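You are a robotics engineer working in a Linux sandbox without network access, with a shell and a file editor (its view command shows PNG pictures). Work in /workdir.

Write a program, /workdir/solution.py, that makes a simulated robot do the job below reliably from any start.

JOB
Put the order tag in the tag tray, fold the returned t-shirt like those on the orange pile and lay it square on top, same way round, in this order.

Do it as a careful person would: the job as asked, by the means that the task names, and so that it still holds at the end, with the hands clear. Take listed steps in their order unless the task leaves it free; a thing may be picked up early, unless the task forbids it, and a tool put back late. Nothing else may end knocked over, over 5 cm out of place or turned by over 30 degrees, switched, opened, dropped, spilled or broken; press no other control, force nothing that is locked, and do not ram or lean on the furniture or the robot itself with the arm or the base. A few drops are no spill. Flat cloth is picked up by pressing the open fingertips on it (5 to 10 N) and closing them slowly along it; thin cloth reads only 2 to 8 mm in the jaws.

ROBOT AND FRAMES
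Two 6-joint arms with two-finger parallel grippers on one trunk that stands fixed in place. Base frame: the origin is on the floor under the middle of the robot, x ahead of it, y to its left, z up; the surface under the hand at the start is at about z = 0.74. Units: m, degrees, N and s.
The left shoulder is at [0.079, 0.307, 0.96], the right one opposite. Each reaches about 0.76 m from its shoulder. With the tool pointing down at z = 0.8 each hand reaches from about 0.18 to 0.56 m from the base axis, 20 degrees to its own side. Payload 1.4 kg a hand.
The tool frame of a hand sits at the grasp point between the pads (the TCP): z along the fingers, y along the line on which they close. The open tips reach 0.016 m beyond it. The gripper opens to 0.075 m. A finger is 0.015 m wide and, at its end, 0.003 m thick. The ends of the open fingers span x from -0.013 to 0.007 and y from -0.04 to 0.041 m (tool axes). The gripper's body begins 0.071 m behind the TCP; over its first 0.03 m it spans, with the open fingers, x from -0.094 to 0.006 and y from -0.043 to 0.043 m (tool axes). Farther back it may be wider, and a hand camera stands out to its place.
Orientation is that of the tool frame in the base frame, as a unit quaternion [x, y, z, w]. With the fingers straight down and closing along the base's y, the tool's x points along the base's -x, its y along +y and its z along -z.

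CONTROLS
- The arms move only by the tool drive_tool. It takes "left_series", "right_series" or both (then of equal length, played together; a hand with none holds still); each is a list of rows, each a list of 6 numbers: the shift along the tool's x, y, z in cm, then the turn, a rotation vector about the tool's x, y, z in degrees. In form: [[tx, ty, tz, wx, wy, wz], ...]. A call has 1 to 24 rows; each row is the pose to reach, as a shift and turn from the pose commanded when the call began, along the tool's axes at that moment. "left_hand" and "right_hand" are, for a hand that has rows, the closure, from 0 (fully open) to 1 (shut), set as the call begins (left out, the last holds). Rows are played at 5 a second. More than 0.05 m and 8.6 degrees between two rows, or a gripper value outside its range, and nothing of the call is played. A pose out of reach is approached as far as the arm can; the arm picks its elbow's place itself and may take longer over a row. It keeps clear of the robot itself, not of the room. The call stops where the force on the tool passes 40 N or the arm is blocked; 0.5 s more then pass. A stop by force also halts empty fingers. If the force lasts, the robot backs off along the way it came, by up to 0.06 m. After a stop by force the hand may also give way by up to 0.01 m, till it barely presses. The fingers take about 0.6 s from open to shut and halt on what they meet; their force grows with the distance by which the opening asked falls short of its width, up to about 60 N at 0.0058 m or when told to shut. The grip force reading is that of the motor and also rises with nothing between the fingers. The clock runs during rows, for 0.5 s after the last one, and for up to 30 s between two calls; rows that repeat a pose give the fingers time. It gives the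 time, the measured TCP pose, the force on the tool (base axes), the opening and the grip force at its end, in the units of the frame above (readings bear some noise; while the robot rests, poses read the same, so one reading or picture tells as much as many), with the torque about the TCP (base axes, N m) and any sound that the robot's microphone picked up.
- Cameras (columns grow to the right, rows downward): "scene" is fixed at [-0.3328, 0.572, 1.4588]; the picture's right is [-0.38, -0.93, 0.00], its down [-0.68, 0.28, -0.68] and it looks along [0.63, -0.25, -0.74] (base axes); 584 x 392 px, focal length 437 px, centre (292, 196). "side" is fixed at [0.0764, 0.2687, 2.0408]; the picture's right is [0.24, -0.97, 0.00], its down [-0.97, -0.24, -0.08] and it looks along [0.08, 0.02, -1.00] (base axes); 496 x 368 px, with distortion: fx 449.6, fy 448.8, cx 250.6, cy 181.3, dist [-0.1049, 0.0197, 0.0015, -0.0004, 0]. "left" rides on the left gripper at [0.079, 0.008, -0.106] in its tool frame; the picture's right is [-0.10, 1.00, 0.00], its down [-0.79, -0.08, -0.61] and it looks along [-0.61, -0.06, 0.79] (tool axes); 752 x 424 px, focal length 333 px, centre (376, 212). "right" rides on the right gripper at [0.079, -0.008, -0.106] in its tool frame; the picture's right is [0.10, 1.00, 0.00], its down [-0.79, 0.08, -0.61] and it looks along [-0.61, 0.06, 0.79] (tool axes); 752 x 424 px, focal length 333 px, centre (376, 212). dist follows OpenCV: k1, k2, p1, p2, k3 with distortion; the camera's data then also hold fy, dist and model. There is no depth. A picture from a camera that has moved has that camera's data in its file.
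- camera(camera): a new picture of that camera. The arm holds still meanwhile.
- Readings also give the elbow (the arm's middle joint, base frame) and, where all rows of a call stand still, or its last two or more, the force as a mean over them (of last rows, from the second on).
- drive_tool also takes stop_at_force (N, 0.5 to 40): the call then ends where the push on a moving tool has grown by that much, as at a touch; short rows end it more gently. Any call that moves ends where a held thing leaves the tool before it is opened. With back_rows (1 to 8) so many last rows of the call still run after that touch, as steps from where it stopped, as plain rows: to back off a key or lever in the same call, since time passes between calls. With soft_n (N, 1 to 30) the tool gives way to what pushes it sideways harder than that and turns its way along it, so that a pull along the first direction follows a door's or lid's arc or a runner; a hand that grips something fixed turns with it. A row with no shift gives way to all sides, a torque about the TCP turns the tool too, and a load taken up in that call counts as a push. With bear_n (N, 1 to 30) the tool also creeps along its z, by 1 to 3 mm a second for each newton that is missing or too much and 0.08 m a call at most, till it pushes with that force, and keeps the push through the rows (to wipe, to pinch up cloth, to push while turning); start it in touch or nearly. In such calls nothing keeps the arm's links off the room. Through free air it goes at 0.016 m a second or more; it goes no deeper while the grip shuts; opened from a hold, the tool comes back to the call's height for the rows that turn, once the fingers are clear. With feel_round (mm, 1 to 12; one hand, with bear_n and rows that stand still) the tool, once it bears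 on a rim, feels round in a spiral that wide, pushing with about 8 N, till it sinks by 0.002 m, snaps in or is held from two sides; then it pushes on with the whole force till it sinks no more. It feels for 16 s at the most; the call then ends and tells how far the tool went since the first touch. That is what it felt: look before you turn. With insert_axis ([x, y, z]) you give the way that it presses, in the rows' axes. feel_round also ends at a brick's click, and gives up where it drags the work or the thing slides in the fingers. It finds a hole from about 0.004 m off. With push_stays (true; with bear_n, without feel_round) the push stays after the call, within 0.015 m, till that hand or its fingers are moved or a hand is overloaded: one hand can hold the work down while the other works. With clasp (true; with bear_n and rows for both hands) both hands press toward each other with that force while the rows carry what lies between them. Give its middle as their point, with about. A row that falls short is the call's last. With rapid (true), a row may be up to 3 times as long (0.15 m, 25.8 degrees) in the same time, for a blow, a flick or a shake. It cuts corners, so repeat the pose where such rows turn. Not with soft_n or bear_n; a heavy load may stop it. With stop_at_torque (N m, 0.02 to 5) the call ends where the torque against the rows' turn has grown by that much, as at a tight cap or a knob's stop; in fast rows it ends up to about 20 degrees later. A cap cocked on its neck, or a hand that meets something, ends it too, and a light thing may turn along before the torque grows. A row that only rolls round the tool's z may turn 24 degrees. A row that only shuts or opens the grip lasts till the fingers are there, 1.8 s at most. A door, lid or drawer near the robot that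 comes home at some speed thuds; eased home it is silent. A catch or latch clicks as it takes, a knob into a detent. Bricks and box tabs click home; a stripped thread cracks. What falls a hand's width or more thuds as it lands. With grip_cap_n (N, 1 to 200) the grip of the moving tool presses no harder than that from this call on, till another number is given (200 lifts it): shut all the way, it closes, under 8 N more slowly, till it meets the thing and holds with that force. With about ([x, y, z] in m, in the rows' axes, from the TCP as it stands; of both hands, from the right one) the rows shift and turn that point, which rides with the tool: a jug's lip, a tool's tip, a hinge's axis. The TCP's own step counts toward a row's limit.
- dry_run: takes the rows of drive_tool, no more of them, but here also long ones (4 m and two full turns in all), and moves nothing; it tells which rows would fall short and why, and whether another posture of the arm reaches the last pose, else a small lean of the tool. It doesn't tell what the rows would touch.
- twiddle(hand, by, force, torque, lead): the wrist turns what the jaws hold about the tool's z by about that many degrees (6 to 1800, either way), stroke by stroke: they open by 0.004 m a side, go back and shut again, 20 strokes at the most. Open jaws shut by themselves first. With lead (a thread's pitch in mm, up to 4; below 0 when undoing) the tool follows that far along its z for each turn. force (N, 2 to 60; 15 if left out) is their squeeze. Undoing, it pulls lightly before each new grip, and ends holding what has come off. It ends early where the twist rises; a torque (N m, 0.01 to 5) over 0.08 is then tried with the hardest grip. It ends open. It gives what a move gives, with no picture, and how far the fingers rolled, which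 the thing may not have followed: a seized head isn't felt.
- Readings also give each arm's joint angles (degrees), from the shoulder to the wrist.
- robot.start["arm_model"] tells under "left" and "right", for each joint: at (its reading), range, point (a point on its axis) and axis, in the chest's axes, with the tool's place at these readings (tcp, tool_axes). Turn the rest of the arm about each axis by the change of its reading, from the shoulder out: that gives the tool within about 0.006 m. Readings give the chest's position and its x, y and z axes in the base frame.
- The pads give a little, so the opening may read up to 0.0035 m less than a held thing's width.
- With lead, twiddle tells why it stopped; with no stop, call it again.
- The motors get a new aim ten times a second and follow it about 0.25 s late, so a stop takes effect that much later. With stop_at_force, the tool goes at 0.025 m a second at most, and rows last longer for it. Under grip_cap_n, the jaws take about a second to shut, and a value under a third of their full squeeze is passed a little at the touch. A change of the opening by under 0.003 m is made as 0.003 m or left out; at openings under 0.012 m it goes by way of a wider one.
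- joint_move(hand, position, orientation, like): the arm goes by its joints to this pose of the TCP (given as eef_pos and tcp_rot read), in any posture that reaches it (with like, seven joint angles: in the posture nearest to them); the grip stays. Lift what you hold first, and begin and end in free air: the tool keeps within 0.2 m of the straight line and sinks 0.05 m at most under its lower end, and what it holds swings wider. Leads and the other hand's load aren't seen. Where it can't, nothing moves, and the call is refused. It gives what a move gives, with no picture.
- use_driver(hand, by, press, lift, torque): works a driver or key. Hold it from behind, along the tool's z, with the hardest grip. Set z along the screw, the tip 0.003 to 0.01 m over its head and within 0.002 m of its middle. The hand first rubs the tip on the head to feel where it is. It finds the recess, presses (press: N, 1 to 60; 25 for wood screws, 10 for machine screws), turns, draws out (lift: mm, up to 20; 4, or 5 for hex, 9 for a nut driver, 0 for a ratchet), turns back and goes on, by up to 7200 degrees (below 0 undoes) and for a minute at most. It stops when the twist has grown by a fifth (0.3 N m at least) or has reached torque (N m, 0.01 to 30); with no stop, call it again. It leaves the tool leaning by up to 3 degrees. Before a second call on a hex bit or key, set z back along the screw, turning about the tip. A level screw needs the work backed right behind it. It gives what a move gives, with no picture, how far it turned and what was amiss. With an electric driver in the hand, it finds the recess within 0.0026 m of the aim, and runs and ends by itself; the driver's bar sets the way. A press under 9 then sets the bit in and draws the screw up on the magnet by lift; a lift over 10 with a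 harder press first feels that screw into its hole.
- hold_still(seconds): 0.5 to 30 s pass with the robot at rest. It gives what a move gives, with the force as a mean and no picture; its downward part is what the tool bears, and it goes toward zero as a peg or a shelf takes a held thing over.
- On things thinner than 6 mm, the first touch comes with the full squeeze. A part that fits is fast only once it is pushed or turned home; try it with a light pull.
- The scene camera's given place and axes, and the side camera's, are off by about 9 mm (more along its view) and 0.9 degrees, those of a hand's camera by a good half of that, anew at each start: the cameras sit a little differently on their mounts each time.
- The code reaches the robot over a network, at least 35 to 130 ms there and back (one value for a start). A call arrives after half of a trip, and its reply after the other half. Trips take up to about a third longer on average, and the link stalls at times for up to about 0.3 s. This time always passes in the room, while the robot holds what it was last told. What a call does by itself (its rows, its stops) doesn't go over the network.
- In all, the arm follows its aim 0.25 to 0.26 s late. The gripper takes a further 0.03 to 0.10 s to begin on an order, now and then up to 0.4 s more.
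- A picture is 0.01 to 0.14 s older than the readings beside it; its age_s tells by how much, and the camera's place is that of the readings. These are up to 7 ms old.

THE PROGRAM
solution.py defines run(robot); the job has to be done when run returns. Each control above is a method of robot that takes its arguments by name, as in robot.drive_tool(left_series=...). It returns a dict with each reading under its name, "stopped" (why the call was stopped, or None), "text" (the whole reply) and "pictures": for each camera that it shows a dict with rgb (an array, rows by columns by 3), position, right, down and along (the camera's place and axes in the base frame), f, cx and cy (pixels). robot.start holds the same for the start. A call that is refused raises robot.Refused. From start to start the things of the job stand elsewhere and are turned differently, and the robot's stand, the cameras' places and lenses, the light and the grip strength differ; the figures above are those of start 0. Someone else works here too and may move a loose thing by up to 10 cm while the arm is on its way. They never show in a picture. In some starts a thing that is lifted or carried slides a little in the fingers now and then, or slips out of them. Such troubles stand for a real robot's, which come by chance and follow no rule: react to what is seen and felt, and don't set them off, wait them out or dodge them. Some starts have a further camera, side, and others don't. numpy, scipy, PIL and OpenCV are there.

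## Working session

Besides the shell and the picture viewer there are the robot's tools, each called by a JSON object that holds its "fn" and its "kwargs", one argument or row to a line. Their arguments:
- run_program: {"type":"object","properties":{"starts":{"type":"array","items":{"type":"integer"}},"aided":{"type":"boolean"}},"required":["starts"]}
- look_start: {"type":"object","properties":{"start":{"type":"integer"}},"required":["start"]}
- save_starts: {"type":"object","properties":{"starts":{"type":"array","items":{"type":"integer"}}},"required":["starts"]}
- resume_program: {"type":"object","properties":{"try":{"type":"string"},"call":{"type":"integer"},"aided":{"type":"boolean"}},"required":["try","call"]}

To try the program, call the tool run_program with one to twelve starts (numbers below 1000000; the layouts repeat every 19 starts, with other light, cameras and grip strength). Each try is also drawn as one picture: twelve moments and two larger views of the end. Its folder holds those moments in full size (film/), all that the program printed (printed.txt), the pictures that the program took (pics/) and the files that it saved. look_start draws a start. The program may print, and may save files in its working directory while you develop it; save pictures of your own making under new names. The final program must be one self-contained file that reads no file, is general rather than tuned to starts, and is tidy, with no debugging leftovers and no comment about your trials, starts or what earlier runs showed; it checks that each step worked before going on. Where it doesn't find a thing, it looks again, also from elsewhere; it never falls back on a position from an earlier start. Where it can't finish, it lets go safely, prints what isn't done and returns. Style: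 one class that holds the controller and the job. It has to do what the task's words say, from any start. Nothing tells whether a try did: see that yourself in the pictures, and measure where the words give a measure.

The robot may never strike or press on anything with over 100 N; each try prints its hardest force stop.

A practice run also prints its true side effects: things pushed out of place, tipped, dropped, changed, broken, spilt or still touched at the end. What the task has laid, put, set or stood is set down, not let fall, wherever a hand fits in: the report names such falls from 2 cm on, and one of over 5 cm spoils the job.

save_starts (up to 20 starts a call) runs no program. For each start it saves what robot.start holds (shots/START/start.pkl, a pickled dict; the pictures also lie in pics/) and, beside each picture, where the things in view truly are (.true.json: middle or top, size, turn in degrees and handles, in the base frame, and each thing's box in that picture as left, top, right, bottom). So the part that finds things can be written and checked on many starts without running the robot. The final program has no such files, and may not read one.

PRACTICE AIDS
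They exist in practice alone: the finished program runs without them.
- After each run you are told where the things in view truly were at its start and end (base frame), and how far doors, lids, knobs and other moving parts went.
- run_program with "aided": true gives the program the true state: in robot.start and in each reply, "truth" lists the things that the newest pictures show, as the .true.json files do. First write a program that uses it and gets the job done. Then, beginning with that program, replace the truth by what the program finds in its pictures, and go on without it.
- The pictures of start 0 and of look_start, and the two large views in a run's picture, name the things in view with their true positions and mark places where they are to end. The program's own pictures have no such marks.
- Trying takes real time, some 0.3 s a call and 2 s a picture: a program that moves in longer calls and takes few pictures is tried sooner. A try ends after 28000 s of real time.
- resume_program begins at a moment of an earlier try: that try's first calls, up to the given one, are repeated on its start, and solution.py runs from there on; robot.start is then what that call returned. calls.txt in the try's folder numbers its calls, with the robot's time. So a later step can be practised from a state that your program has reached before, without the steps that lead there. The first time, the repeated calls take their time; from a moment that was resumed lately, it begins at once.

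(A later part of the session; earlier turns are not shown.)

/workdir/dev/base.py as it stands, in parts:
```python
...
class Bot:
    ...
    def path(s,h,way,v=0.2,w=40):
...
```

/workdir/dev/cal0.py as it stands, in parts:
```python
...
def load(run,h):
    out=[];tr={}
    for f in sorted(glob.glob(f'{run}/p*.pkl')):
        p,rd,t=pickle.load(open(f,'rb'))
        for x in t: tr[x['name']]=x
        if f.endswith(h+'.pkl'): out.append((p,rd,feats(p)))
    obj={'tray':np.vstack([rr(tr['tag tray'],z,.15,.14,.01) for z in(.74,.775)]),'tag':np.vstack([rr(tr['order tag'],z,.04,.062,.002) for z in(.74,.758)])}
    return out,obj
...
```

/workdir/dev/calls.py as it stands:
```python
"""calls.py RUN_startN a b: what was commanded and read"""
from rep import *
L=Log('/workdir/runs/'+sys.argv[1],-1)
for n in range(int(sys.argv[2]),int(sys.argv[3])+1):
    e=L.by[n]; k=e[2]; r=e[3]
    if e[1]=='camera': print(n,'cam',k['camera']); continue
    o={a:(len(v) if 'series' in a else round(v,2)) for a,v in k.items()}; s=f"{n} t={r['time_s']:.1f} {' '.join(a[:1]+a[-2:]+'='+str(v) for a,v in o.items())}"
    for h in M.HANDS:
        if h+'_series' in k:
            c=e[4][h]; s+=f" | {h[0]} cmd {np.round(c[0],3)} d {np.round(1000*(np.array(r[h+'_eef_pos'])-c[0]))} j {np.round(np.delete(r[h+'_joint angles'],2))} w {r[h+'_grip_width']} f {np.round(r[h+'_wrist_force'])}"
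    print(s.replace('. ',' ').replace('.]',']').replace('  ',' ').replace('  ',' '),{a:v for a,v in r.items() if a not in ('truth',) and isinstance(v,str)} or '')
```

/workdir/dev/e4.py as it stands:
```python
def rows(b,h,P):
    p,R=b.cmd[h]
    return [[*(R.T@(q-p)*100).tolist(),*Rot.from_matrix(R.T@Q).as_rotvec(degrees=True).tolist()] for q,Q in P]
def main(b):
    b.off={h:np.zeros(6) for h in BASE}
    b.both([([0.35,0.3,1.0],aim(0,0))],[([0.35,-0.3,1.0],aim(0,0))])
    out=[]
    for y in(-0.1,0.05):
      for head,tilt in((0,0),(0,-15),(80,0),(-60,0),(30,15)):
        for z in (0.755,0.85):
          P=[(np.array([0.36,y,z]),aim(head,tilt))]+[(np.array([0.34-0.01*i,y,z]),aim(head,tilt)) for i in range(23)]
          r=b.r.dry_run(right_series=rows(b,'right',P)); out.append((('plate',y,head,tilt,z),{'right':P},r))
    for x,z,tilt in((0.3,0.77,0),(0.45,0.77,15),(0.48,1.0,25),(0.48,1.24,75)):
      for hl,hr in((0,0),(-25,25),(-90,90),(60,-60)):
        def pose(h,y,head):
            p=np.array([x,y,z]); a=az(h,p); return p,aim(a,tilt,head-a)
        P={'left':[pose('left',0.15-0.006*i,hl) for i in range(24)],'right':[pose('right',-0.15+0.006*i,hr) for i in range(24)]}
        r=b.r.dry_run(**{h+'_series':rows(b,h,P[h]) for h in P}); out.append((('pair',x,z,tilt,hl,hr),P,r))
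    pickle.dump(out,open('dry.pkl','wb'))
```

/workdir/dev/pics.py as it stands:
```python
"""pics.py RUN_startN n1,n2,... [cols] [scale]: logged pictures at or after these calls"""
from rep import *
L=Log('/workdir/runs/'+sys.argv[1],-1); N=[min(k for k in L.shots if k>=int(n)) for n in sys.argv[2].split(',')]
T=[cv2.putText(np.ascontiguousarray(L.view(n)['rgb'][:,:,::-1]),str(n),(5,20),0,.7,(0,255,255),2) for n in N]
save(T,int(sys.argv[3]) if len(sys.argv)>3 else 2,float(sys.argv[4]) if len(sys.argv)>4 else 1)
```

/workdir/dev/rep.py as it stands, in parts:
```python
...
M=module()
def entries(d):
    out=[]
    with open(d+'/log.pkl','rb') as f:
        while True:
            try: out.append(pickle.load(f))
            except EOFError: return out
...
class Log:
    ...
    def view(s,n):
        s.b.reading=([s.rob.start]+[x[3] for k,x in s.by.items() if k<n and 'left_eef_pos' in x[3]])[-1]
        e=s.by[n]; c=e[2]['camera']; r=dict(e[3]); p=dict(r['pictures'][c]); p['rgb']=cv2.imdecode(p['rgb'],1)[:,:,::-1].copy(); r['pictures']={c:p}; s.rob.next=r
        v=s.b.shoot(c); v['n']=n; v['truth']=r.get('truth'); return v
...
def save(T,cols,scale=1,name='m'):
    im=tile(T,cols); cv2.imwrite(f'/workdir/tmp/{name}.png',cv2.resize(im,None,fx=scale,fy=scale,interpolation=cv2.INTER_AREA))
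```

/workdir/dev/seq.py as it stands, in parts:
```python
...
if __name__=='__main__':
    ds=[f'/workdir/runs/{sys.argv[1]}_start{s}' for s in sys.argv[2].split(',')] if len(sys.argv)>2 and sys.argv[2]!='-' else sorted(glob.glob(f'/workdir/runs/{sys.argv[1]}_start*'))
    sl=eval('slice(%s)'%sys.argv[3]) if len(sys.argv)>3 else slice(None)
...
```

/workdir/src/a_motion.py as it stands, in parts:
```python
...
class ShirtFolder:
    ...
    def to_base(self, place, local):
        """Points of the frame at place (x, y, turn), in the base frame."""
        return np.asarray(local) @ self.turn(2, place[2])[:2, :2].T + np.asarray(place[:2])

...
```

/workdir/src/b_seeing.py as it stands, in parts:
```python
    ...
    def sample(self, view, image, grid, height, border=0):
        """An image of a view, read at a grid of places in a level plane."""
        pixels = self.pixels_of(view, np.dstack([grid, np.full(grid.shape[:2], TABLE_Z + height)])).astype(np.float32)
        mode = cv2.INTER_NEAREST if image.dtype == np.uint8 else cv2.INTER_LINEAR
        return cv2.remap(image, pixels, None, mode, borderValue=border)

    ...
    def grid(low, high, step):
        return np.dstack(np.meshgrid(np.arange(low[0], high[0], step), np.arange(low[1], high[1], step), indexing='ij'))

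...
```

View /workdir/tmp/m.png

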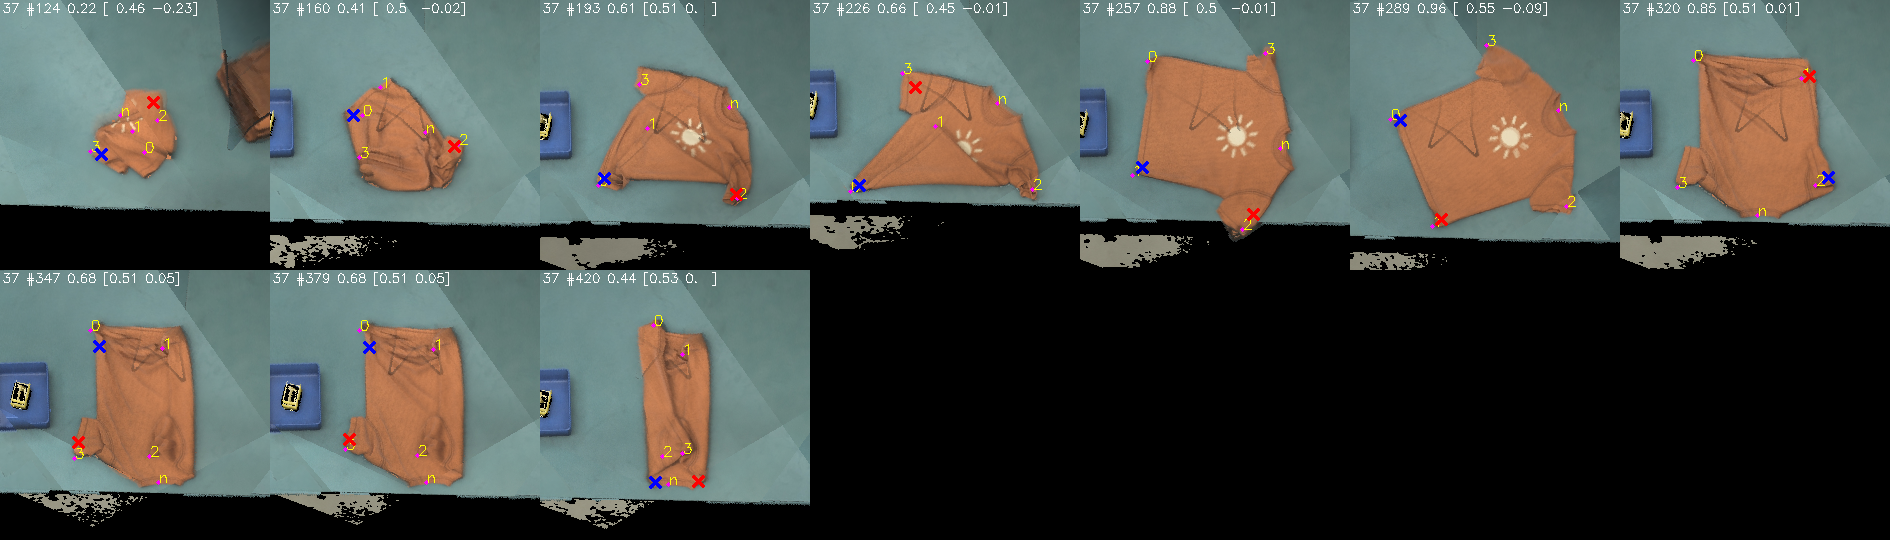

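```bash
cd /workdir/dev; OMP_NUM_THREADS=1 python calls.py 034_start37 432 442 | cut -c1-330; ls ../runs/034_start37 ../runs/034_start37/film
```

```text
432 t=599.7 les=1 | l cmd [0.333 0.069 0.761] d [-3 4 2] j [ 39 31 119 19 76 -48] w 0.043 f [-0 1 1] 
433 t=600.8 b_n=7 les=3 | l cmd [0.333 0.069 0.761] d [-3 2 -3] j [ 39 32 118 18 76 -48] w 0.043 f [-4 2 9] 
434 t=602.0 b_n=7 g_n=60 les=1 lnd=1.0 | l cmd [0.333 0.067 0.754] d [3 2 4] j [ 39 32 118 17 76 -48] w 0.0019 f [-2 2 7] 
435 t=606.5 les=19 res=19 | l cmd [0.719 0.066 0.778] d [-4 2 -1] j [ 18 76 48 5 71 -68] w 0.0019 f [-2 2 -0] | r cmd [ 0.717 -0.06 0.787] d [-3 -1 1] j [ 16 74 51 3 59 -88] w 0.0019 f [-5 -1 2] 
436 t=607.5 les=1 lnd=0.73 res=1 rnd=0.73 | l cmd [0.719 0.066 0.778] d [-2 2 1] j [ 18 76 48 5 71 -68] w 0.0199 f [-2 -0 1] | r cmd [ 0.717 -0.06 0.787] d [-2 -0 2] j [ 16 74 51 2 59 -88] w 0.0197 f [1 0 0] 
437 t=608.6 les=2 res=2 | l cmd [0.749 0.066 0.775] d [-3 2 0] j [ 18 82 43 -7 71 -69] w 0.0199 f [-3 0 1] | r cmd [ 0.745 -0.061 0.785] d [-2 -1 3] j [ 16 81 44 -8 60 -75] w 0.0197 f [-5 -2 2] 
438 t=609.6 les=2 res=2 | l cmd [0.748 0.066 0.844] d [-2 1 -3] j [ 18 73 46 -0 71 -69] w 0.0199 f [-0 1 -2] | r cmd [ 0.744 -0.061 0.855] d [-1 -1 2] j [ 15 72 47 -1 60 -75] w 0.0197 f [ 5 2 -2] 
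439 t=612.4 rid=1 les=11 lnd=1.0 | l cmd [0.277 0.129 1.043] d [-3 3 1] j [38 5 84 84 90 -1] w 0.0017 f [ 2 -2 1] 
440 cam left
441 t=614.0 rid=1 les=5 lnd=1.0 | l cmd [0.438 0.203 1.044] d [-3 4 2] j [14 25 57 83 91 -1] w 0.0017 f [-3 0 -2] 
442 cam left
../runs/034_start37:
calls.txt
film
film.png
log.pkl
pics
printed.txt
solution.py
trace.txt

../runs/034_start37/film:
00_0s.png
01_43s.png
02_111s.png
03_162s.png
04_239s.png
05_339s.png
06_481s.png
07_577s.png
08_651s.png
09_722s.png
10_819s.png
11_868s.png
```

```bash
cd /workdir/dev; OMP_NUM_THREADS=1 python pics.py 034_start37 440,442,445,447,449,451 3 0.7; OMP_NUM_THREADS=1 python calls.py 034_start37 443 470 | cut -c1-200 | grep -v cam
```

```text
443 t=616.5 rid=1 les=9 | l cmd [0.218 0.467 1.042] d [-1 -1 2] j [-46 -5 94 84 91 -1] w 0.0017 f [1 0 1] 
444 t=619.1 rid=1 res=10 rnd=1.0 | r cmd [ 0.279 -0.11 1.041] d [-1 -2 2] j [41 8 81 83 90 -3] w 0.0 f [1 1 1] 
446 t=620.7 rid=1 res=5 rnd=1.0 | r cmd [ 0.447 -0.182 1.044] d [1 1 3] j [17 30 51 84 90 -2] w 0.0 f [-4 -1 -2] 
448 t=623.2 rid=1 res=9 | r cmd [ 0.237 -0.469 1.04 ] d [-0 -1 1] j [-44 -0 90 84 90 -2] w 0.0 f [-0 0 -0] 
451 t=625.9 rid=1 les=9 lnd=1.0 | l cmd [0.202 0.225 1.04 ] d [ 0 -0 2] j [ 28 -22 107 84 90 -1] w 0.0017 f [ 0 0 -1] 
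453 t=628.3 rid=1 les=9 lnd=1.0 | l cmd [0.175 0.412 1.04 ] d [-1 0 2] j [-43 -23 107 84 91 -1] w 0.0017 f [-0 -0 -1] 
455 t=630.0 rid=1 les=5 | l cmd [0.218 0.467 1.042] d [-0 1 2] j [-46 -4 93 84 91 -1] w 0.0017 f [-2 -0 -2] 
456 t=632.4 rid=1 res=9 rnd=1.0 | r cmd [ 0.208 -0.006 1.042] d [-1 1 4] j [64 15 71 83 90 -2] w 0.0 f [-1 -2 -1] 
458 t=634.0 rid=1 res=5 rnd=1.0 | r cmd [ 0.402 -0.084 1.044] d [ 1 -1 3] j [32 29 51 84 90 -2] w 0.0 f [-3 -2 -2] 
460 t=636.5 rid=1 res=9 | r cmd [ 0.237 -0.469 1.04 ] d [-2 -1 -0] j [-44 -1 91 84 90 -2] w 0.0 f [ 2 -1 1] 
463 t=639.2 rid=1 les=9 lnd=1.0 | l cmd [0.159 0.174 1.04 ] d [-1 1 1] j [ 52 -23 108 84 91 -1] w 0.0017 f [ 0 -0 0] 
465 t=642.5 rid=1 les=13 lnd=1.0 | l cmd [0.119 0.449 1.04 ] d [ 1 -0 -1] j [-67 -23 108 83 91 -0] w 0.0017 f [ 0 -1 -2] 
467 t=644.2 rid=1 les=5 | l cmd [0.218 0.467 1.042] d [ 1 -1 -2] j [-46 -4 94 83 91 -0] w 0.0017 f [-1 -1 -2] 
468 t=646.6 rid=1 res=9 rnd=1.0 | r cmd [ 0.208 -0.006 1.042] d [-1 -2 1] j [63 14 73 82 89 -2] w 0.0 f [-1 -1 -1] 
470 t=649.0 rid=1 res=9 rnd=1.0 | r cmd [ 0.461 -0.242 1.044] d [-1 0 1] j [ 9 29 52 83 90 -2] w 0.0 f [3 0 1] 
```

View /workdir/tmp/m.png

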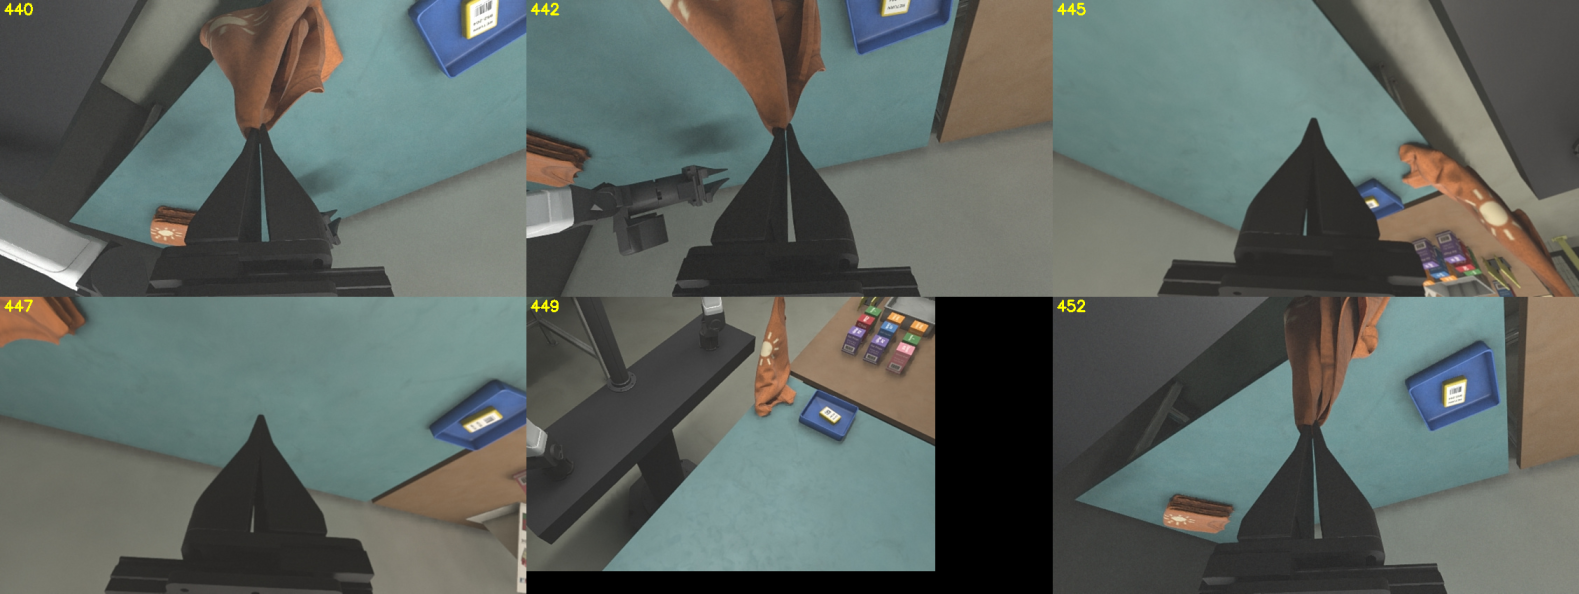

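```bash
cd /workdir/dev; cat > /workdir/dev/ends.py <<'EOF'
"""ends.py RUN starts: the pictures of the pile at the inspection and at the end"""
from rep import *
T=[]
for s in sys.argv[2].split(','):
    d=f'/workdir/runs/{sys.argv[1]}_start{s}'; L=Log(d,-1)
    laid=[(n,x) for n,t,x in L.states if t=='laid']
    if not laid: continue
    n,st=laid[-1]; N=[k for k in L.shots if k<=n][-4:]; snap=[k for _,t,x in L.data if t=='snap' for k in x][-1:]
    for k in [N[0],N[3]]+snap:
        v=L.view(k); p=(st['places']['pile'] if k in N else L.b.places['pile'])
        G=L.b.to_base(p,L.b.grid((-.17,-.15),(.17,.15),.001)[::-1,::-1]); im=np.ascontiguousarray(L.b.sample(v,v['rgb'].astype('f4'),G,.085)[:,:,::-1]); im=np.clip(im*200/np.percentile(im[...,2],97),0,255).astype('u1')
        T.append(cv2.putText(im,f'{s} #{k}',(3,14),0,.5,(0,255,255),1))
    T+=[0*T[-1]]*(-len(T)%3)
save(T,6)
EOF
OMP_NUM_THREADS=1 python ends.py 034 21,22,24,28; grep -h -E "JUDGE|INSPECT" ../runs/034_start{21,22,24,28}/trace.txt | cut -c1-260
```

```text
[562] t=783/2654 INSPECT True [-0.051 -0.017 -0.872]
[562] t=783/2654 JUDGE corners [[-113, -86], [59, -120], [81, 81], [-111, 84]] neck [91, -17] own [[75, 7], [74, -42], [-34, -47], [-39, 15]] z [10, 10, 9, 17, 3] top 0.04
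[635] t=882/2794 JUDGE corners [[-110, 86], [-124, -74], [57, -119], [82, 79]] neck [90, -19] own [[74, 6], [72, -42], [-35, -47], [-38, 16]] z [10, 10, 9, 17, 2] top 0.039
[462] t=614/2009 INSPECT True [-0.058  0.005 -3.423]
[462] t=614/2009 JUDGE corners [[-117, -92], [89, -62], [81, 79], [-115, 85]] neck [87, -10] own [[57, 73], [39, -73], [-52, 3], [-35, 57]] z [9, 19, 8, 10, 3] top 0.047
[588] t=792/2359 JUDGE corners [[-116, -97], [89, -62], [79, 79], [-117, 83]] neck [88, -9] own [[56, 72], [40, -74], [-52, 0], [-36, 55]] z [9, 19, 9, 10, 3] top 0.047
[567] t=768/2482 INSPECT True [-0.06   0.014 -1.978]
[567] t=768/2482 JUDGE corners [[-112, 87], [-110, -74], [99, -60], [85, 98]] neck [79, 13] own [[67, 26], [53, -19], [-30, 29], [-57, 25]] z [4, 22, 19, 14, 10] top 0.043
[648] t=880/2664 JUDGE corners [[-110, -76], [99, -62], [85, 96], [-114, 86]] neck [78, 11] own [[67, 24], [54, -21], [-30, 28], [-57, 23]] z [4, 22, 19, 14, 9] top 0.043
[417] t=560/1798 INSPECT True [-0.042 -0.004 -0.81 ]
[417] t=560/1798 JUDGE corners [[-111, -82], [102, -73], [79, 91], [-114, 89]] neck [98, 0] own [[64, 20], [65, -32], [-22, -48], [-52, 72]] z [16, 9, 9, 13, 2] top 0.04
[498] t=672/2063 JUDGE corners [[-113, 87], [-112, -85], [102, -75], [79, 90]] neck [99, -2] own [[64, 18], [66, -33], [-21, -50], [-52, 71]] z [15, 9, 9, 13, 2] top 0.04
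```

View /workdir/tmp/m.png

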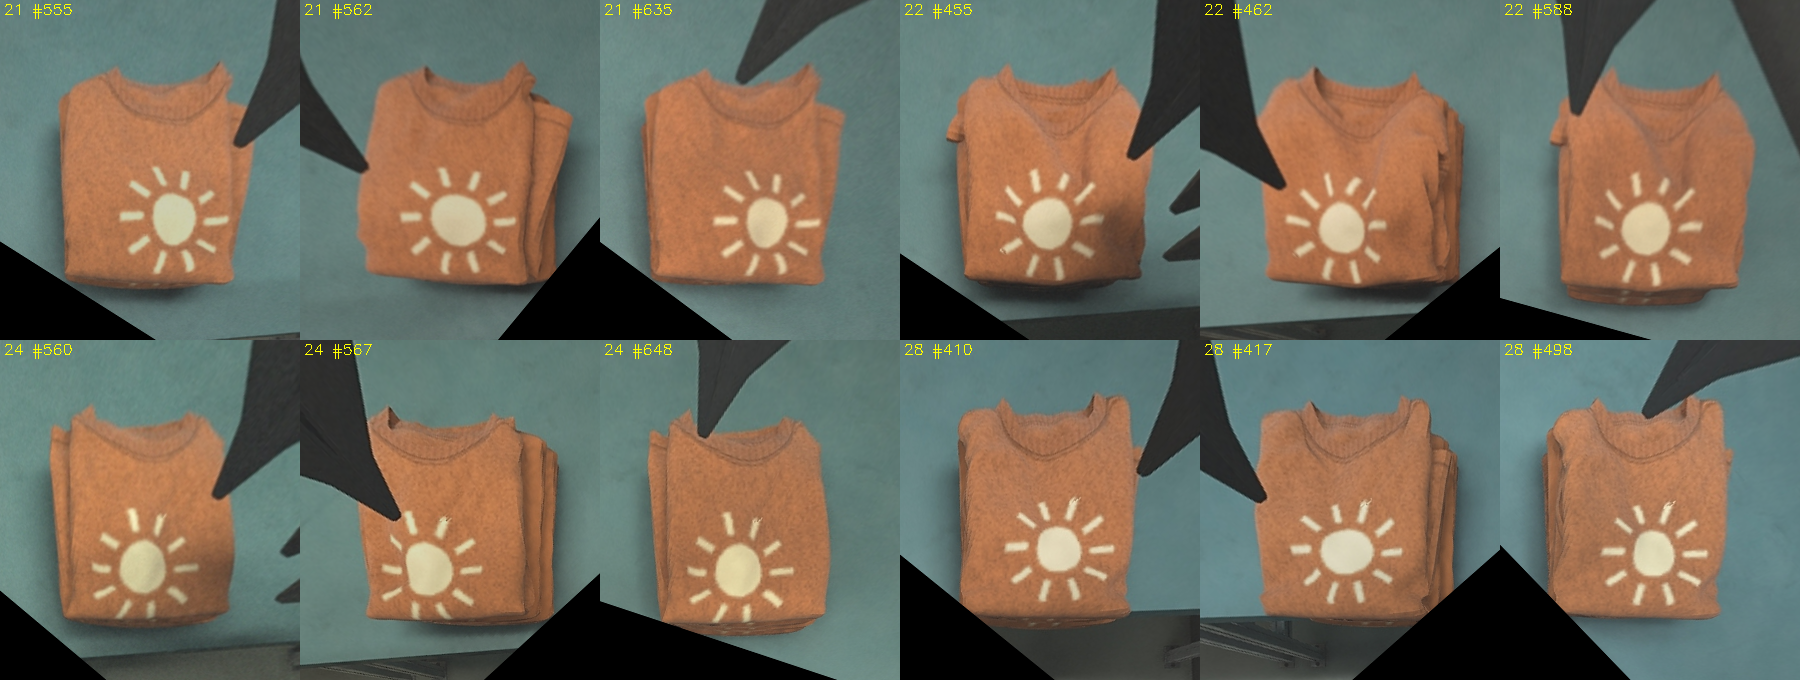

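```bash
cd /workdir; grep -rl dry_run --include=*.py . | head; cat tmp/t10.py; sed -n '/FLAT/,$p' runs/034_start29/trace.txt | cut -c1-230 | head -14;  sed -n '/FLAT/,$p' runs/034_start30/trace.txt | cut -c1-230 | head -24
```

```text
./dev/e4.py
./dev/e1.py
./runs/011_start16/solution.py
./runs/002_start4/solution.py
import sys; sys.path.insert(0,'/workdir/dev')
from rep import *
import re
from scipy.spatial.transform import Rotation as R
ok=[]
for d in sorted(glob.glob('/workdir/runs/032_*')):
    L=Log(d,-1); b=L.b; prev=None; rd=None
    for n,e in L.by.items():
        if e[1]=='drive_tool' and rd is not None:
            msg=' '.join(v for k,v in e[3].items() if isinstance(v,str)); k=e[2]; N=len(k.get('left_series') or k.get('right_series')); G=[]
            for i in range(N):
                P={}
                for h in M.HANDS:
                    if h+'_series' in k:
                        last=np.array(k[h+'_series'][-1]); A=e[4][h][1]@R.from_rotvec(last[3:],degrees=True).as_matrix().T; p=e[4][h][0]-A@last[:3]/100
                        r=np.array(k[h+'_series'][i]); P[h]=(p+A@r[:3]/100,A@R.from_rotvec(r[3:],degrees=True).as_matrix())
                    else: P[h]=e[4][h]
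                try: G.append(b.arms_gap(P))
                except TypeError: G.append(9)
            m=re.search(r'row (\d+)',msg)
            if msg and 'left the tool' not in msg: print(d[-7:],n,re.sub(r'\(1 is at the shoulder\)|; the commanded.*','',msg)[:95],np.round(G[max(0,int(m[1])-3):int(m[1])],3) if m else '')
            elif min(G)<0.03: ok.append(round(min(G),3))
        rd=1
print(sorted(ok))
[314] t=418/1438 FLAT [ 6.79000e-01 -3.00000e-03  1.80382e+02]
[325] t=435/1494 pinch left [ 0.352 -0.186] shift [-0. -4.] miss [0. 2. 2.] tilt 36 w 0.002
[325] t=435/1494 pinch right [ 0.648 -0.143] shift [-17.  -4.] miss [ 9.  5. -7.] tilt 36 w 0.003
[342] t=457/1543 shirt area 0.104 open 0.69
[344] t=463/1546 SHORT left cmd [0.646 0.15  0.808] read [0.644 0.151 0.85 ] 0.467 [-2.2, 1.1, 0.6]
[345] t=464/1546 SHORT left cmd [0.646 0.15  0.808] read [0.646 0.149 0.846] 0.339 [0.0, -0.2, 0.7]
[345] t=464/1546 FAILED RuntimeError('an arm is held up on its way')
[345] t=464/1546 SETDOWN {'left': False, 'right': False}
[348] t=471/1552 STEP fold_and_pile
[368] t=492/1571 shirt area 0.105 open 0.69
[368] t=492/1572 grasp ('hem', 'sleeve', False)
[377] t=509/1651 pinch left [ 0.269 -0.057] shift [  2. -11.] miss [10. -2.  2.] tilt 36 w 0.004
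[377] t=509/1651 pinch right [ 0.481 -0.074] shift [-0. -2.] miss [-4.  0. -5.] tilt 4 w 0.003
[382] t=520/1732 width 0.251
[408] t=598/1984 FLAT [ 6.7800e-01 -8.0000e-03  1.7859e+02]
[416] t=613/2050 pinch left [ 0.335 -0.171] shift [  9. -15.] miss [1. 1. 7.] tilt 36 w 0.002
[416] t=613/2050 pinch right [ 0.627 -0.145] shift [ 1. -2.] miss [1. 2. 3.] tilt 36 w 0.003
[432] t=633/2097 shirt area 0.105 open 0.7
[443] t=648/2143 pinch left [0.663 0.131] shift [-4.  3.] miss [12. -4.  1.] tilt 36 w 0.004
[443] t=648/2143 pinch right [0.37 0.17] shift [-3. 17.] miss [2. 0. 4.] tilt 36 w 0.002
[444] t=649/2148 SHORT left cmd [0.655 0.057 0.772] read [0.668 0.144 0.757] 49.89 [-4.7, 1.7, 0.9]
[444] t=649/2148 SHORT right cmd [0.36  0.033 0.784] read [0.359 0.207 0.766] 29.959 [-2.4, -5.0, 6.8]
[446] t=651/2158 SHORT left cmd [0.667 0.144 0.827] read [0.665 0.146 0.789] 1.353 [5.8, -1.2, -0.9]
[446] t=651/2158 SHORT right cmd [0.359 0.207 0.836] read [0.358 0.207 0.768] 0.323 [0.9, 1.9, 0.2]
[447] t=652/2163 SHORT right cmd [ 0.247 -0.469  1.04 ] read [0.356 0.203 0.784] 105.072 [0.6, 0.8, -1.3]
[448] t=654/2164 SHORT left cmd [0.178 0.189 1.039] read [0.347 0.115 1.039] 15.505 [1.7, -1.2, 1.5]
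[449] t=654/2167 SHORT right cmd [ 0.247 -0.469  1.04 ] read [0.356 0.201 0.802] 104.904 [1.3, 2.9, -1.2]
[450] t=655/2167 SHORT left cmd [0.178 0.189 1.039] read [0.349 0.115 1.04 ] 15.75 [0.7, -0.6, 1.0]
[450] t=655/2167 FAILED RuntimeError('an arm is held up on its way')
[450] t=655/2167 SETDOWN {'left': False, 'right': False}
[451] t=656/2168 SHORT right cmd [0.397 0.173 0.803] read [0.357 0.199 0.803] 4.888 [-0.6, 2.1, -0.3]
[452] t=657/2168 STOP stopped in row 1 (left hand): the arm was blocked (arm near the other arm); the commanded pose is now the measured one
[452] t=657/2168 SHORT left cmd [0.374 0.164 1.04 ] read [0.351 0.121 1.039] 8.102 [0.4, -0.3, -1.1]
[452] t=657/2168 SHORT right cmd [0.4   0.172 0.803] read [0.357 0.199 0.802] 4.969 [0.0, 0.8, -0.7]
[453] t=657/2169 SHORT right cmd [0.399 0.171 0.802] read [0.362 0.195 0.802] 4.434 [-0.7, -1.8, -0.3]
[454] t=658/2171 STOP stopped in row 1 (left hand): the arm was blocked (hand on the other arm); the commanded pose is now the measured one
[454] t=658/2171 SHORT left cmd [0.375 0.168 1.039] read [0.353 0.12  1.04 ] 9.037 [0.3, -0.5, 0.6]
[454] t=658/2171 SHORT right cmd [0.404 0.167 0.802] read [0.362 0.195 0.802] 4.969 [1.0, -0.3, 0.0]
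```

```bash
cd /workdir; cat tmp/t5.py tmp/t8.py tmp/t19.py; cat dev/fake.py | head -60
```

```text
import sys,time; sys.path.insert(0,'/workdir/dev')
from rep import *
LY=pickle.load(open('/workdir/tmp/layouts.pkl','rb'))
PILE={0:(0.654,0.029,21),1:(0.177,-0.623,-12),2:(0.542,-0.374,22),3:(0.542,-0.622,-25),4:(0.552,-0.478,-18),5:(0.497,-0.552,-16),6:(0.092,-0.699,-58),7:(0.661,0.065,77),8:(0.457,-0.297,-30),9:(0.526,-0.443,24),10:(0.549,-0.314,27),11:(0.512,-0.617,-28),12:(0.559,-0.476,-29),13:(0.595,-0.529,0),14:(0.431,-0.463,24),15:(0.409,-0.625,-25),16:(0.461,-0.491,21),17:(0.509,-0.346,-21),18:(0.58,-0.548,26)}
b=Log('/workdir/runs/022_start14',-1).b
def setup(n):
    l=LY[n]; lo,hi=np.array(l['lo']),np.array(l['hi']); yaw=l['yaw']
    hi[0]=lo[0]+0.69; lo[1]=hi[1]-1.305
    b.table=np.r_[b.to_base((0,0,yaw),(lo+hi)/2),yaw,hi-lo]; t=l['tr']['tag tray']
    b.places={'tray':np.r_[t['centre'][:2],t['yaw']],'pile':np.array(PILE[n],float)}
    b.fixtures=[*M.ROBOT_PARTS,b.wall()]
    return l
import sys; sys.path.insert(0,'/workdir/tmp')
from t5 import *
def synth(poly):
    grid=b.grid((-0.1,-0.9),(1.0,0.8),M.CELL); px=np.round((poly-grid[0,0])/M.CELL).astype(np.int32)[:,::-1]
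    mask=cv2.fillPoly(np.zeros(grid.shape[:2],'u1'),[np.ascontiguousarray(px)],1)>0; o=max(b.outlines(mask),key=len)
    return dict(grid=grid,mask=mask,points=grid[mask],outline=grid[o[:,1],o[:,0]],middle=grid[mask].mean(0),area=mask.sum()*M.CELL**2,height=.005,print=np.zeros((0,2)))
tl=lambda p:round(np.degrees(np.arccos(-p[1][2,2])))
if __name__=='__main__':
  for n in map(int,sys.argv[1:]):
    setup(n); t=time.time(); b.places['tray']=b.parking_place('tray',b.plan_final_lay(['pile'])[1]); end=b.plan_final_lay()[1]; p=np.r_[b.to_base(end,(0.012,0)),end[2]+180]; sh=synth(b.to_base(p,M.SHIRT)); out=[]
    b.fold_over=lambda ways,*a:out.append(''.join(f"{h[0]}{tl(w[0])}" for h,w in ways.items())) or True
    for side in (1,-1): k=len(out); b.fold_flaps(sh,b.flaps(sh,p,side,M.FOLD_AT),p[2]-90*side); len(out)>k or out.append('NONE')
    st=synth(b.to_base(p,M.STRIP)); b.fold_half(st,p) or out.append('NOHALF')
    pk=np.r_[b.to_base(p,(0.085,0)),end[2],.22,.183]; ps=synth(b.to_base(pk,np.array([(1,1),(1,-1),(-1,-1),(-1,1)])*[.11,.0915]))
    legs=[]
    def drag(h,way): legs.append(h[0]+str(max(map(tl,way)))); 
    ps0=b.plan_slide
    def plan(g):
        r=M.ShirtFolder.plan_slide(b,g)
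        if r: b.places['pile']=g.copy(); legs.append(np.round(g[:2],2).tolist())
        return r
    b.plan_slide=plan; b.drag_pile=drag; b.track_pile=lambda *a:None; home=b.places['pile'].copy()
    ok=b.slide_pile(np.r_[b.to_base(pk,(-.26,0)),pk[2]],[pk,b.box_of('tray')]); w=b.plan_carry(ps,pk); cnt=[]
    def push(move):
        place=b.places['pile']; contact,normal=b.to_base(place,move[:2]),place[2]+move[2]
        stroke,back=b.to_base((0,0,place[2]),move[3:5]),-0.03*b.direction(normal)
        for hand in sorted(M.HANDS,key=lambda h:-b.push_margin(h,place,move)):
            poses=b.push_poses([contact+back,contact,contact+1.1*stroke],normal,lambda p,q,r:b.reaches(hand,*p) and b.reaches(hand,*q) and b.reaches(hand,*r,['tray']))
            if poses and b.lean(hand,poses[0][0]+0.09*M.UP,poses[0][1]):
                b.places['pile']=np.r_[b.to_base(place,move[5:7]),place[2]+move[7]]; cnt.append(hand[0]+str(round(100*np.linalg.norm(stroke)))); return True
        cnt.append('x'); return False
    b.push_pile=push; hm=b.push_home(home)
    print(n,'end',end,'clr %.3f room %.3f'%(b.clearance(sh['outline']).min(),-b.outside(b.table,sh['outline']).max()),out,'slide',ok,legs,'carry',w and [tl(x[-1]) for x in w.values()],'home',hm,''.join(cnt),b.places['pile']-home,round(time.time()-t),flush=True)
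import sys; sys.path.insert(0,'/workdir/dev')
from rep import *
for st in sys.argv[1:]:
  L=Log('/workdir/runs/034_start'+st,-1); b=L.b; rows=[]
  ns=[n for n in L.shots if n<50]+[k for n,tag,d in L.data if tag=='shirt' and n<330 for k in d['views']]
  for n in ns:
    if L.by[n][2]['camera'] not in M.HANDS: continue
    v=L.view(n); h=v['camera']; rays=b.table_rim(v)
    if len(rays)<30: continue
    e0=b.errors[h]
    def f(x):
        e=e0.copy(); e[9:12]+=x; return b.rim_misfit(v,b.eye(v,e),b.table,rays)
    x=b.adjust(np.zeros(3),np.full(3,2.0),[(np.arange(3),f,0.03)],np.geomspace(30,2.5,8))
    j=b.joints_for(h,*v['tool']); rows.append((h,round(180-j[1]-j[2]-j[3]),j,x,n))
  print(st,{h:np.round(b.errors[h][6:],1).tolist() for h in M.HANDS})
  for h in M.HANDS:
    print('  ',h,' '.join(f"{t}:{x[0]:.1f}" for hh,t,j,x,n in sorted(rows,key=lambda r:r[1]) if hh==h))
    print('     j5',' '.join(f"{round(j[4])}:{x[1]:.1f}" for hh,t,j,x,n in sorted(rows,key=lambda r:r[2][5]) if hh==h))
"""kinematic stand-in for the robot, to check that the code runs"""
import sys,pickle,numpy as np,importlib.util,os,cv2
from scipy.spatial.transform import Rotation as Rot
def module():
    spec=importlib.util.spec_from_file_location('sol','/workdir/solution.py'); m=importlib.util.module_from_spec(spec); spec.loader.exec_module(m); return m
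class Fake:
    class Refused(Exception): pass
    def __init__(s,start): s.start=start; s.r=dict(start); s.t=0
    def drive_tool(s,**k):
        for h in('left','right'):
            if h+'_series' in k:
                rows=np.array(k[h+'_series']); assert 1<=len(rows)<=24
                f=3 if k.get('rapid') else 1; A=np.vstack([np.zeros(6),rows])
                assert np.linalg.norm(np.diff(A[:,:3],axis=0),axis=1).max()<=5*f
                R=Rot.from_rotvec(A[:,3:],degrees=True); assert np.degrees((R[:-1].inv()*R[1:]).magnitude()).max()<=8.6*f
                R0=Rot.from_quat(s.r[h+'_tcp_rot']); s.r[h+'_eef_pos']=np.array(s.r[h+'_eef_pos'])+R0.apply(rows[-1,:3]/100); s.r[h+'_tcp_rot']=(R0*R[-1]).as_quat(); n=len(rows)
        s.r['time_s']+=n/5+.5; s.r['stopped']=None; return dict(s.r)
    def camera(s,camera): return dict(s.r,pictures={camera:s.start['pictures'][camera]})
if __name__=='__main__':
    m=module(); os.chdir('/workdir/tmp')
    for n in sys.argv[1:]:
        m.run(Fake(pickle.load(open(f'/workdir/shots/{n}/start.pkl','rb')))); print(open('trace.txt').read())
```

```bash
cd /workdir; grep -n -B3 -A6 dry_run dev/e4.py dev/e1.py | cut -c1-260 | head -50; grep -h -i -A3 "row\|dry" runs/011_start16/printed.txt | cut -c1-400 | head -30; cd dev; OMP_NUM_THREADS=1 python calls.py 034_start30 433 447 | cut -c1-330;  OMP_NUM_THREADS=1 python calls.py 034_start29 343 345 | cut -c1-330
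```

```text
dev/e4.py-9-      for head,tilt in((0,0),(0,-15),(80,0),(-60,0),(30,15)):
dev/e4.py-10-        for z in (0.755,0.85):
dev/e4.py-11-          P=[(np.array([0.36,y,z]),aim(head,tilt))]+[(np.array([0.34-0.01*i,y,z]),aim(head,tilt)) for i in range(23)]
dev/e4.py:12:          r=b.r.dry_run(right_series=rows(b,'right',P)); out.append((('plate',y,head,tilt,z),{'right':P},r))
dev/e4.py-13-    for x,z,tilt in((0.3,0.77,0),(0.45,0.77,15),(0.48,1.0,25),(0.48,1.24,75)):
dev/e4.py-14-      for hl,hr in((0,0),(-25,25),(-90,90),(60,-60)):
dev/e4.py-15-        def pose(h,y,head):
dev/e4.py-16-            p=np.array([x,y,z]); a=az(h,p); return p,aim(a,tilt,head-a)
dev/e4.py-17-        P={'left':[pose('left',0.15-0.006*i,hl) for i in range(24)],'right':[pose('right',-0.15+0.006*i,hr) for i in range(24)]}
dev/e4.py:18:        r=b.r.dry_run(**{h+'_series':rows(b,h,P[h]) for h in P}); out.append((('pair',x,z,tilt,hl,hr),P,r))
dev/e4.py-19-    pickle.dump(out,open('dry.pkl','wb'))
--
dev/e1.py-3-    th=T['things'] if isinstance(T,dict) else T
dev/e1.py-4-    sh=[t for t in th if t['name'].startswith('returned')][0]
dev/e1.py-5-    t0=time.time()
dev/e1.py:6:    r=b.call('dry_run',show=True,right_series=[[0,0,0,0,0,0],[-60,0,0,0,0,0]])
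dev/e1.py-7-    b.go('left',([0.25,0.45,1.05],aim(20,10))); b.rep('left')
dev/e1.py-8-    print(b.last['text'], list(b.last['pictures']))
dev/e1.py-9-    c=np.array(sh['own_corners'][3]); m=np.array(sh['centre']); u=(m-c)[:2]; u/=np.linalg.norm(u)
dev/e1.py-10-    g=c[:2]+0.025*u; print('grasp',g)
dev/e1.py-11-    b.go('right',([0.35,-0.2,1.0],aim(10,0))); b.rep('right'); b.pic('right')
dev/e1.py-12-    yaw=np.degrees(np.arctan2(g[1]+0.3,g[0]-0.06))
433 t=636.5 rid=1 res=14 rnd=0.63 | r cmd [0.361 0.19 0.812] d [ 0 -1 3] j [58 50 76 14 87 0] w 0.0281 f [1 1 1] 
434 t=639.2 rid=1 les=11 lnd=0.63 | l cmd [0.662 0.146 0.804] d [-1 -2 27] j [15 67 39 38 91 3] w 0.0281 f [-4 1 0] {'left hand out of reach, approached as far as the arm can': 'row 11 (row 11: the arm would meet the other arm; short by 0.023 m and 1.0 degrees)'}
435 cam left
436 cam right
437 t=640.5 les=2 res=2 | l cmd [0.648 0.152 0.768] d [ 0 -2 18] j [14 65 54 25 91 2] w 0.0281 f [ 4 -1 -0] | r cmd [0.352 0.198 0.776] d [-0 -2 1] j [59 55 78 8 88 1] w 0.0281 f [-1 -2 0] 
438 t=641.2 les=1 res=1 | l cmd [0.647 0.154 0.751] d [ 2 -1 23] j [14 65 56 22 91 2] w 0.0281 f [ 0 -0 1] | r cmd [0.352 0.2 0.766] d [-0 -2 2] j [59 56 78 7 88 1] w 0.0281 f [-2 -3 4] 
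439 t=642.4 b_n=6 les=3 res=3 | l cmd [0.647 0.154 0.751] d [ 7 -2 16] j [14 68 53 23 91 2] w 0.0281 f [-5 1 1] | r cmd [0.352 0.2 0.766] d [1 1 1] j [59 57 77 6 88 1] w 0.0281 f [-1 -3 2] 
440 t=643.5 b_n=6 les=3 res=3 | l cmd [0.645 0.154 0.755] d [14 -3 7] j [14 70 51 23 91 2] w 0.0281 f [-4 1 1] | r cmd [0.354 0.203 0.762] d [1 1 4] j [59 57 76 6 88 1] w 0.0281 f [-1 -4 6] 
441 t=644.7 b_n=6 les=3 | l cmd [0.649 0.153 0.749] d [15 -4 8] j [14 72 47 24 91 2] w 0.0281 f [-6 0 2] 
442 t=645.9 b_n=6 les=3 | l cmd [0.653 0.152 0.743] d [14 -4 13] j [14 73 45 25 91 2] w 0.0281 f [-4 2 5] 
443 t=647.8 b_n=6 g_n=60 les=1 lnd=1.0 res=1 rnd=1.0 | l cmd [0.655 0.152 0.74 ] d [16 -6 14] j [14 74 43 25 90 2] w 0.0035 f [-6 0 6] | r cmd [0.354 0.204 0.76 ] d [5 3 6] j [59 58 74 7 88 1] w 0.002 f [-2 -4 6] 
444 t=648.6 les=13 res=13 | l cmd [0.655 0.057 0.772] d [ 12 88 -15] j [14 75 41 28 91 2] w 0.0035 f [-5 2 1] | r cmd [0.36 0.033 0.784] d [ -1 174 -17] j [59 58 74 7 88 1] w 0.002 f [-2 -5 7] {'left hand out of reach, approached as far as the arm can': 'row 1 (row 1: the arm would meet the other arm; short by 0.017 m and 1.0 de
445 t=650.0 les=1 lnd=0.73 res=1 rnd=0.73 | l cmd [0.668 0.144 0.757] d [ 1 -0 1] j [14 75 41 28 91 2] w 0.0203 f [-3 2 1] | r cmd [0.359 0.207 0.766] d [-0 1 0] j [59 58 74 7 88 1] w 0.02 f [-1 -2 5] 
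446 t=650.7 les=2 res=2 | l cmd [0.667 0.144 0.827] d [ -2 1 -38] j [14 70 44 29 91 2] w 0.0203 f [ 6 -1 -1] | r cmd [0.359 0.207 0.836] d [ -1 0 -68] j [59 58 74 7 88 1] w 0.02 f [1 2 0] {'right hand out of reach, approached as far as the arm can': 'row 1 (row 1: the arm would meet the other arm; short by 0.027 m and 0.0 degree
447 t=651.5 rid=1 res=16 | r cmd [ 0.247 -0.469 1.04 ] d [ 109 672 -257] j [59 56 74 11 88 1] w 0.02 f [ 1 1 -1] {'right hand out of reach, approached as far as the arm can': 'row 1 (row 1: the arm would meet the other arm; short by 0.041 m and 0.0 degrees)'}
343 t=460.7 rid=1 res=13 rnd=0.63 | r cmd [0.319 0.182 0.815] d [-4 3 6] j [64 46 83 15 99 17] w 0.0281 f [ 0 -0 2] 
344 t=463.3 rid=1 les=11 lnd=0.63 | l cmd [0.646 0.15 0.808] d [-2 1 42] j [14 61 46 39 90 2] w 0.0281 f [-2 1 1] {'left hand out of reach, approached as far as the arm can': 'row 10 (row 10: the arm would meet the other arm; short by 0.003 m and 0.0 degrees)'}
345 t=464.0 rid=1 les=1 lnd=0.63 | l cmd [0.646 0.15 0.808] d [-0 -1 38] j [14 62 46 38 90 2] w 0.0281 f [ 0 -0 1] {'left hand out of reach, approached as far as the arm can': 'row 1 (row 1: the arm would meet the other arm; short by 0.036 m and 0.0 degrees)'}
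```

```bash
cd /workdir; python - <<'EOF'
import pickle
D=pickle.load(open('runs/011_start16/dry.pkl','rb'))
for k,P,r in D[-16:-11]:
    print(k,{a:(v[:700] if isinstance(v,str) else type(v)) for a,v in r.items()})
print(D[0][2]['text'][:900])
EOF
cat dev/e4.py | head -8; cat mk.sh
```

```text
('pair', 0.3, 0.77, 0, 0, 0) {'stopped': <class 'NoneType'>, 'text': 'left hand would fall short: row 13 (row 13: the arm would meet the other arm; short by 0.005 m and 0.0 degrees; another posture of the arm reaches the last pose)', 'left hand would fall short': 'row 13 (row 13: the arm would meet the other arm; short by 0.005 m and 0.0 degrees; another posture of the arm reaches the last pose)', 'truth': <class 'list'>, 'pictures': <class 'dict'>}
('pair', 0.3, 0.77, 0, -25, 25) {'stopped': <class 'NoneType'>, 'text': 'right hand would fall short: row 10 (row 10: the arm would meet the other arm; short by 0.006 m and 0.0 degrees; another posture of the arm reaches the last pose)', 'right hand would fall short': 'row 10 (row 10: the arm would meet the other arm; short by 0.006 m and 0.0 degrees; another posture of the arm reaches the last pose)', 'truth': <class 'list'>, 'pictures': <class 'dict'>}
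('pair', 0.3, 0.77, 0, -90, 90) {'stopped': <class 'NoneType'>, 'text': 'left hand would fall short: row 5 (row 5: the arm would meet the other arm; short by 0.004 m and 0.0 degrees; another posture of the arm reaches the last pose)', 'left hand would fall short': 'row 5 (row 5: the arm would meet the other arm; short by 0.004 m and 0.0 degrees; another posture of the arm reaches the last pose)', 'truth': <class 'list'>, 'pictures': <class 'dict'>}
('pair', 0.3, 0.77, 0, 60, -60) {'stopped': <class 'NoneType'>, 'text': 'left hand would fall short: row 19 (row 19: the arm would meet the other arm; short by 0.004 m and 0.0 degrees; another posture of the arm reaches the last pose)', 'left hand would fall short': 'row 19 (row 19: the arm would meet the other arm; short by 0.004 m and 0.0 degrees; another posture of the arm reaches the last pose)', 'truth': <class 'list'>, 'pictures': <class 'dict'>}
('pair', 0.45, 0.77, 15, 0, 0) {'stopped': <class 'NoneType'>, 'text': 'every row is in reach', 'every row is in reach': '', 'truth': <class 'list'>, 'pictures': <class 'dict'>}
right hand would fall short: row 20, 21, 22, 23, 24 (row 20: the arm would meet the robot's body; short by 0.011 m and 0.0 degrees; no clear posture reaches the last pose from here)
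def rows(b,h,P):
    p,R=b.cmd[h]
    return [[*(R.T@(q-p)*100).tolist(),*Rot.from_matrix(R.T@Q).as_rotvec(degrees=True).tolist()] for q,Q in P]
def main(b):
    b.off={h:np.zeros(6) for h in BASE}
    b.both([([0.35,0.3,1.0],aim(0,0))],[([0.35,-0.3,1.0],aim(0,0))])
    out=[]
    for y in(-0.1,0.05):
#!/bin/bash
cd /workdir; cat src/[a-h]_*.py src/z_dev.py "$@" > solution.py; python -m py_compile solution.py
```

```bash
cd /workdir/dev; cat > ../tmp/t20.py <<'EOF'
import sys; sys.path.insert(0,'/workdir/dev')
from rep import *
import re,collections
for d in sorted(glob.glob('/workdir/runs/%s_*'%sys.argv[1])):
    E=entries(d); last=-9; c=0
    for e in E:
        if e[1]!='drive_tool': continue
        m={k:v for k,v in e[3].items() if isinstance(v,str) and 'left the tool' not in v}
        if m:
            if e[0]-last>6:
                s=' '.join(f"{k[:5]}:{v}" for k,v in m.items()); s=re.sub(r'; the commanded.*|row [\d, ]+\(|the arm | degrees','',s)
                print(d[-7:],e[0],s[:130],'|',' '.join(f"{h[0]}{np.round(e[3][h+'_eef_pos'],2)} j{np.round(np.delete(e[3][h+'_joint angles'],2)).astype(int)}" for h in M.HANDS if h+'_series' in e[2]))
            last=e[0]
EOF
OMP_NUM_THREADS=1 python ../tmp/t20.py 034 | sed -E 's/ +/ /g' | cut -c1-290
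```

```text
start21 524 stopp:stopped in right hand): the force on the tool passed its limit at 40 N (the readings are from after the stop) | r[0.34 0.05 0.82] j[51 74 27 86 91 -1]
start22 138 right:row 1: can't take that pose from this posture; short by 0.0 m and 4.0) | l[0.4 0.08 0.77] j[30 50 83 45 89 19] r[ 0.41 -0.05 0.76] j[32 50 83 41 87 24]
start22 426 stopp:stopped in right hand): the force on the tool passed its limit at 40 N (the readings are from after the stop) | r[ 0.41 -0. 0.82] j[41 71 31 82 91 -3]
start23 165 right:row 1: can't take that pose from this posture; short by 0.0 m and 4.0) | l[0.36 0.1 0.77] j[31 44 95 44 90 23] r[ 0.37 -0.22 0.76] j[ 11 33 115 27 85 3]
start23 309 right:row 3: would meet the robot's body; short by 0.007 m and 8.0) | l[0.33 0.17 0.78] j[ 22 37 106 45 89 25] r[ 0.29 -0.03 0.78] j[ 51 26 120 19 103 45]
start24 211 left :row 5: would meet the robot's body; short by 0.001 m and 3.0) | l[ 0.27 -0.1 0.77] j[56 42 99 19 86 49] r[ 0.46 -0.41 0.76] j[-11 50 83 46 90 -33]
start24 272 left :row 6: would meet the robot's body; short by 0.002 m and 9.0) | l[ 0.28 -0.1 0.77] j[ 56 42 100 16 86 49] r[ 0.46 -0.4 0.77] j[-11 49 84 45 91 -33]
start29 344 left :row 10: would meet the other arm; short by 0.003 m and 0.0) | l[0.64 0.15 0.85] j[14 61 46 39 90 2]
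start30 203 right:row 1: can't take that pose from this posture; short by 0.0 m and 3.0) | l[0.4 0.21 0.76] j[16 43 97 41 90 -1] r[ 0.29 -0.09 0.76] j[ 36 30 122 24 87 39]
start30 434 left :row 11: would meet the other arm; short by 0.023 m and 1.0) | l[0.66 0.14 0.83] j[15 67 39 38 91 3]
start30 444 left :row 1: would meet the other arm; short by 0.017 m and 1.0) right:row 1: would meet the other arm; short by 0.023 m and 2.0) | l[0.67 0.14 0.76] j[14 75 41 28 91 2] r[0.36 0.21 0.77] j[59 58 74 7 88 1]
start31 342 stopp:stopped in right hand): the force on the tool passed its limit at 50 N (the readings are from after the stop) | r[0.36 0.03 0.82] j[48 64 43 77 92 -3]
start32 276 left :row 4: would meet the robot's body; short by 0.0 m and 4.0) | l[ 0.27 -0.09 0.76] j[58 46 92 30 90 46] r[ 0.44 -0.39 0.76] j[-11 50 84 48 89 -31]
start32 306 left :row 4: would meet the robot's body; short by 0.001 m and 10.0) | l[ 0.26 -0.15 0.77] j[62 56 71 40 90 47] r[ 0.43 -0.43 0.76] j[-16 50 84 48 89 -34]
start34 372 the l: | l[0.64 0.14 0.82] j[ 13 66 43 41 74 -32]
start34 379 the r: | l[0.46 0.11 1.22] j[22 13 48 62 85 7] r[ 0.42 -0.13 1.21] j[22 11 47 73 88 23]
start34 429 left :row 24: would meet the robot's body; short by 0.002 m and 5.0) | l[ 0.29 -0.19 0.78] j[61 50 86 10 87 44] r[ 0.45 -0.46 0.77] j[-20 53 77 50 89 -30]
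start37 349 left :row 11: would meet the other arm; short by 0.011 m and 1.0) | l[0.65 0.16 0.82] j[ 11 68 40 42 72 -29]
start37 388 left :row 2: would meet the robot's body; short by 0.0 m and 0.0) | l[0.66 0.16 0.75] j[ 10 77 36 36 72 -29]
```

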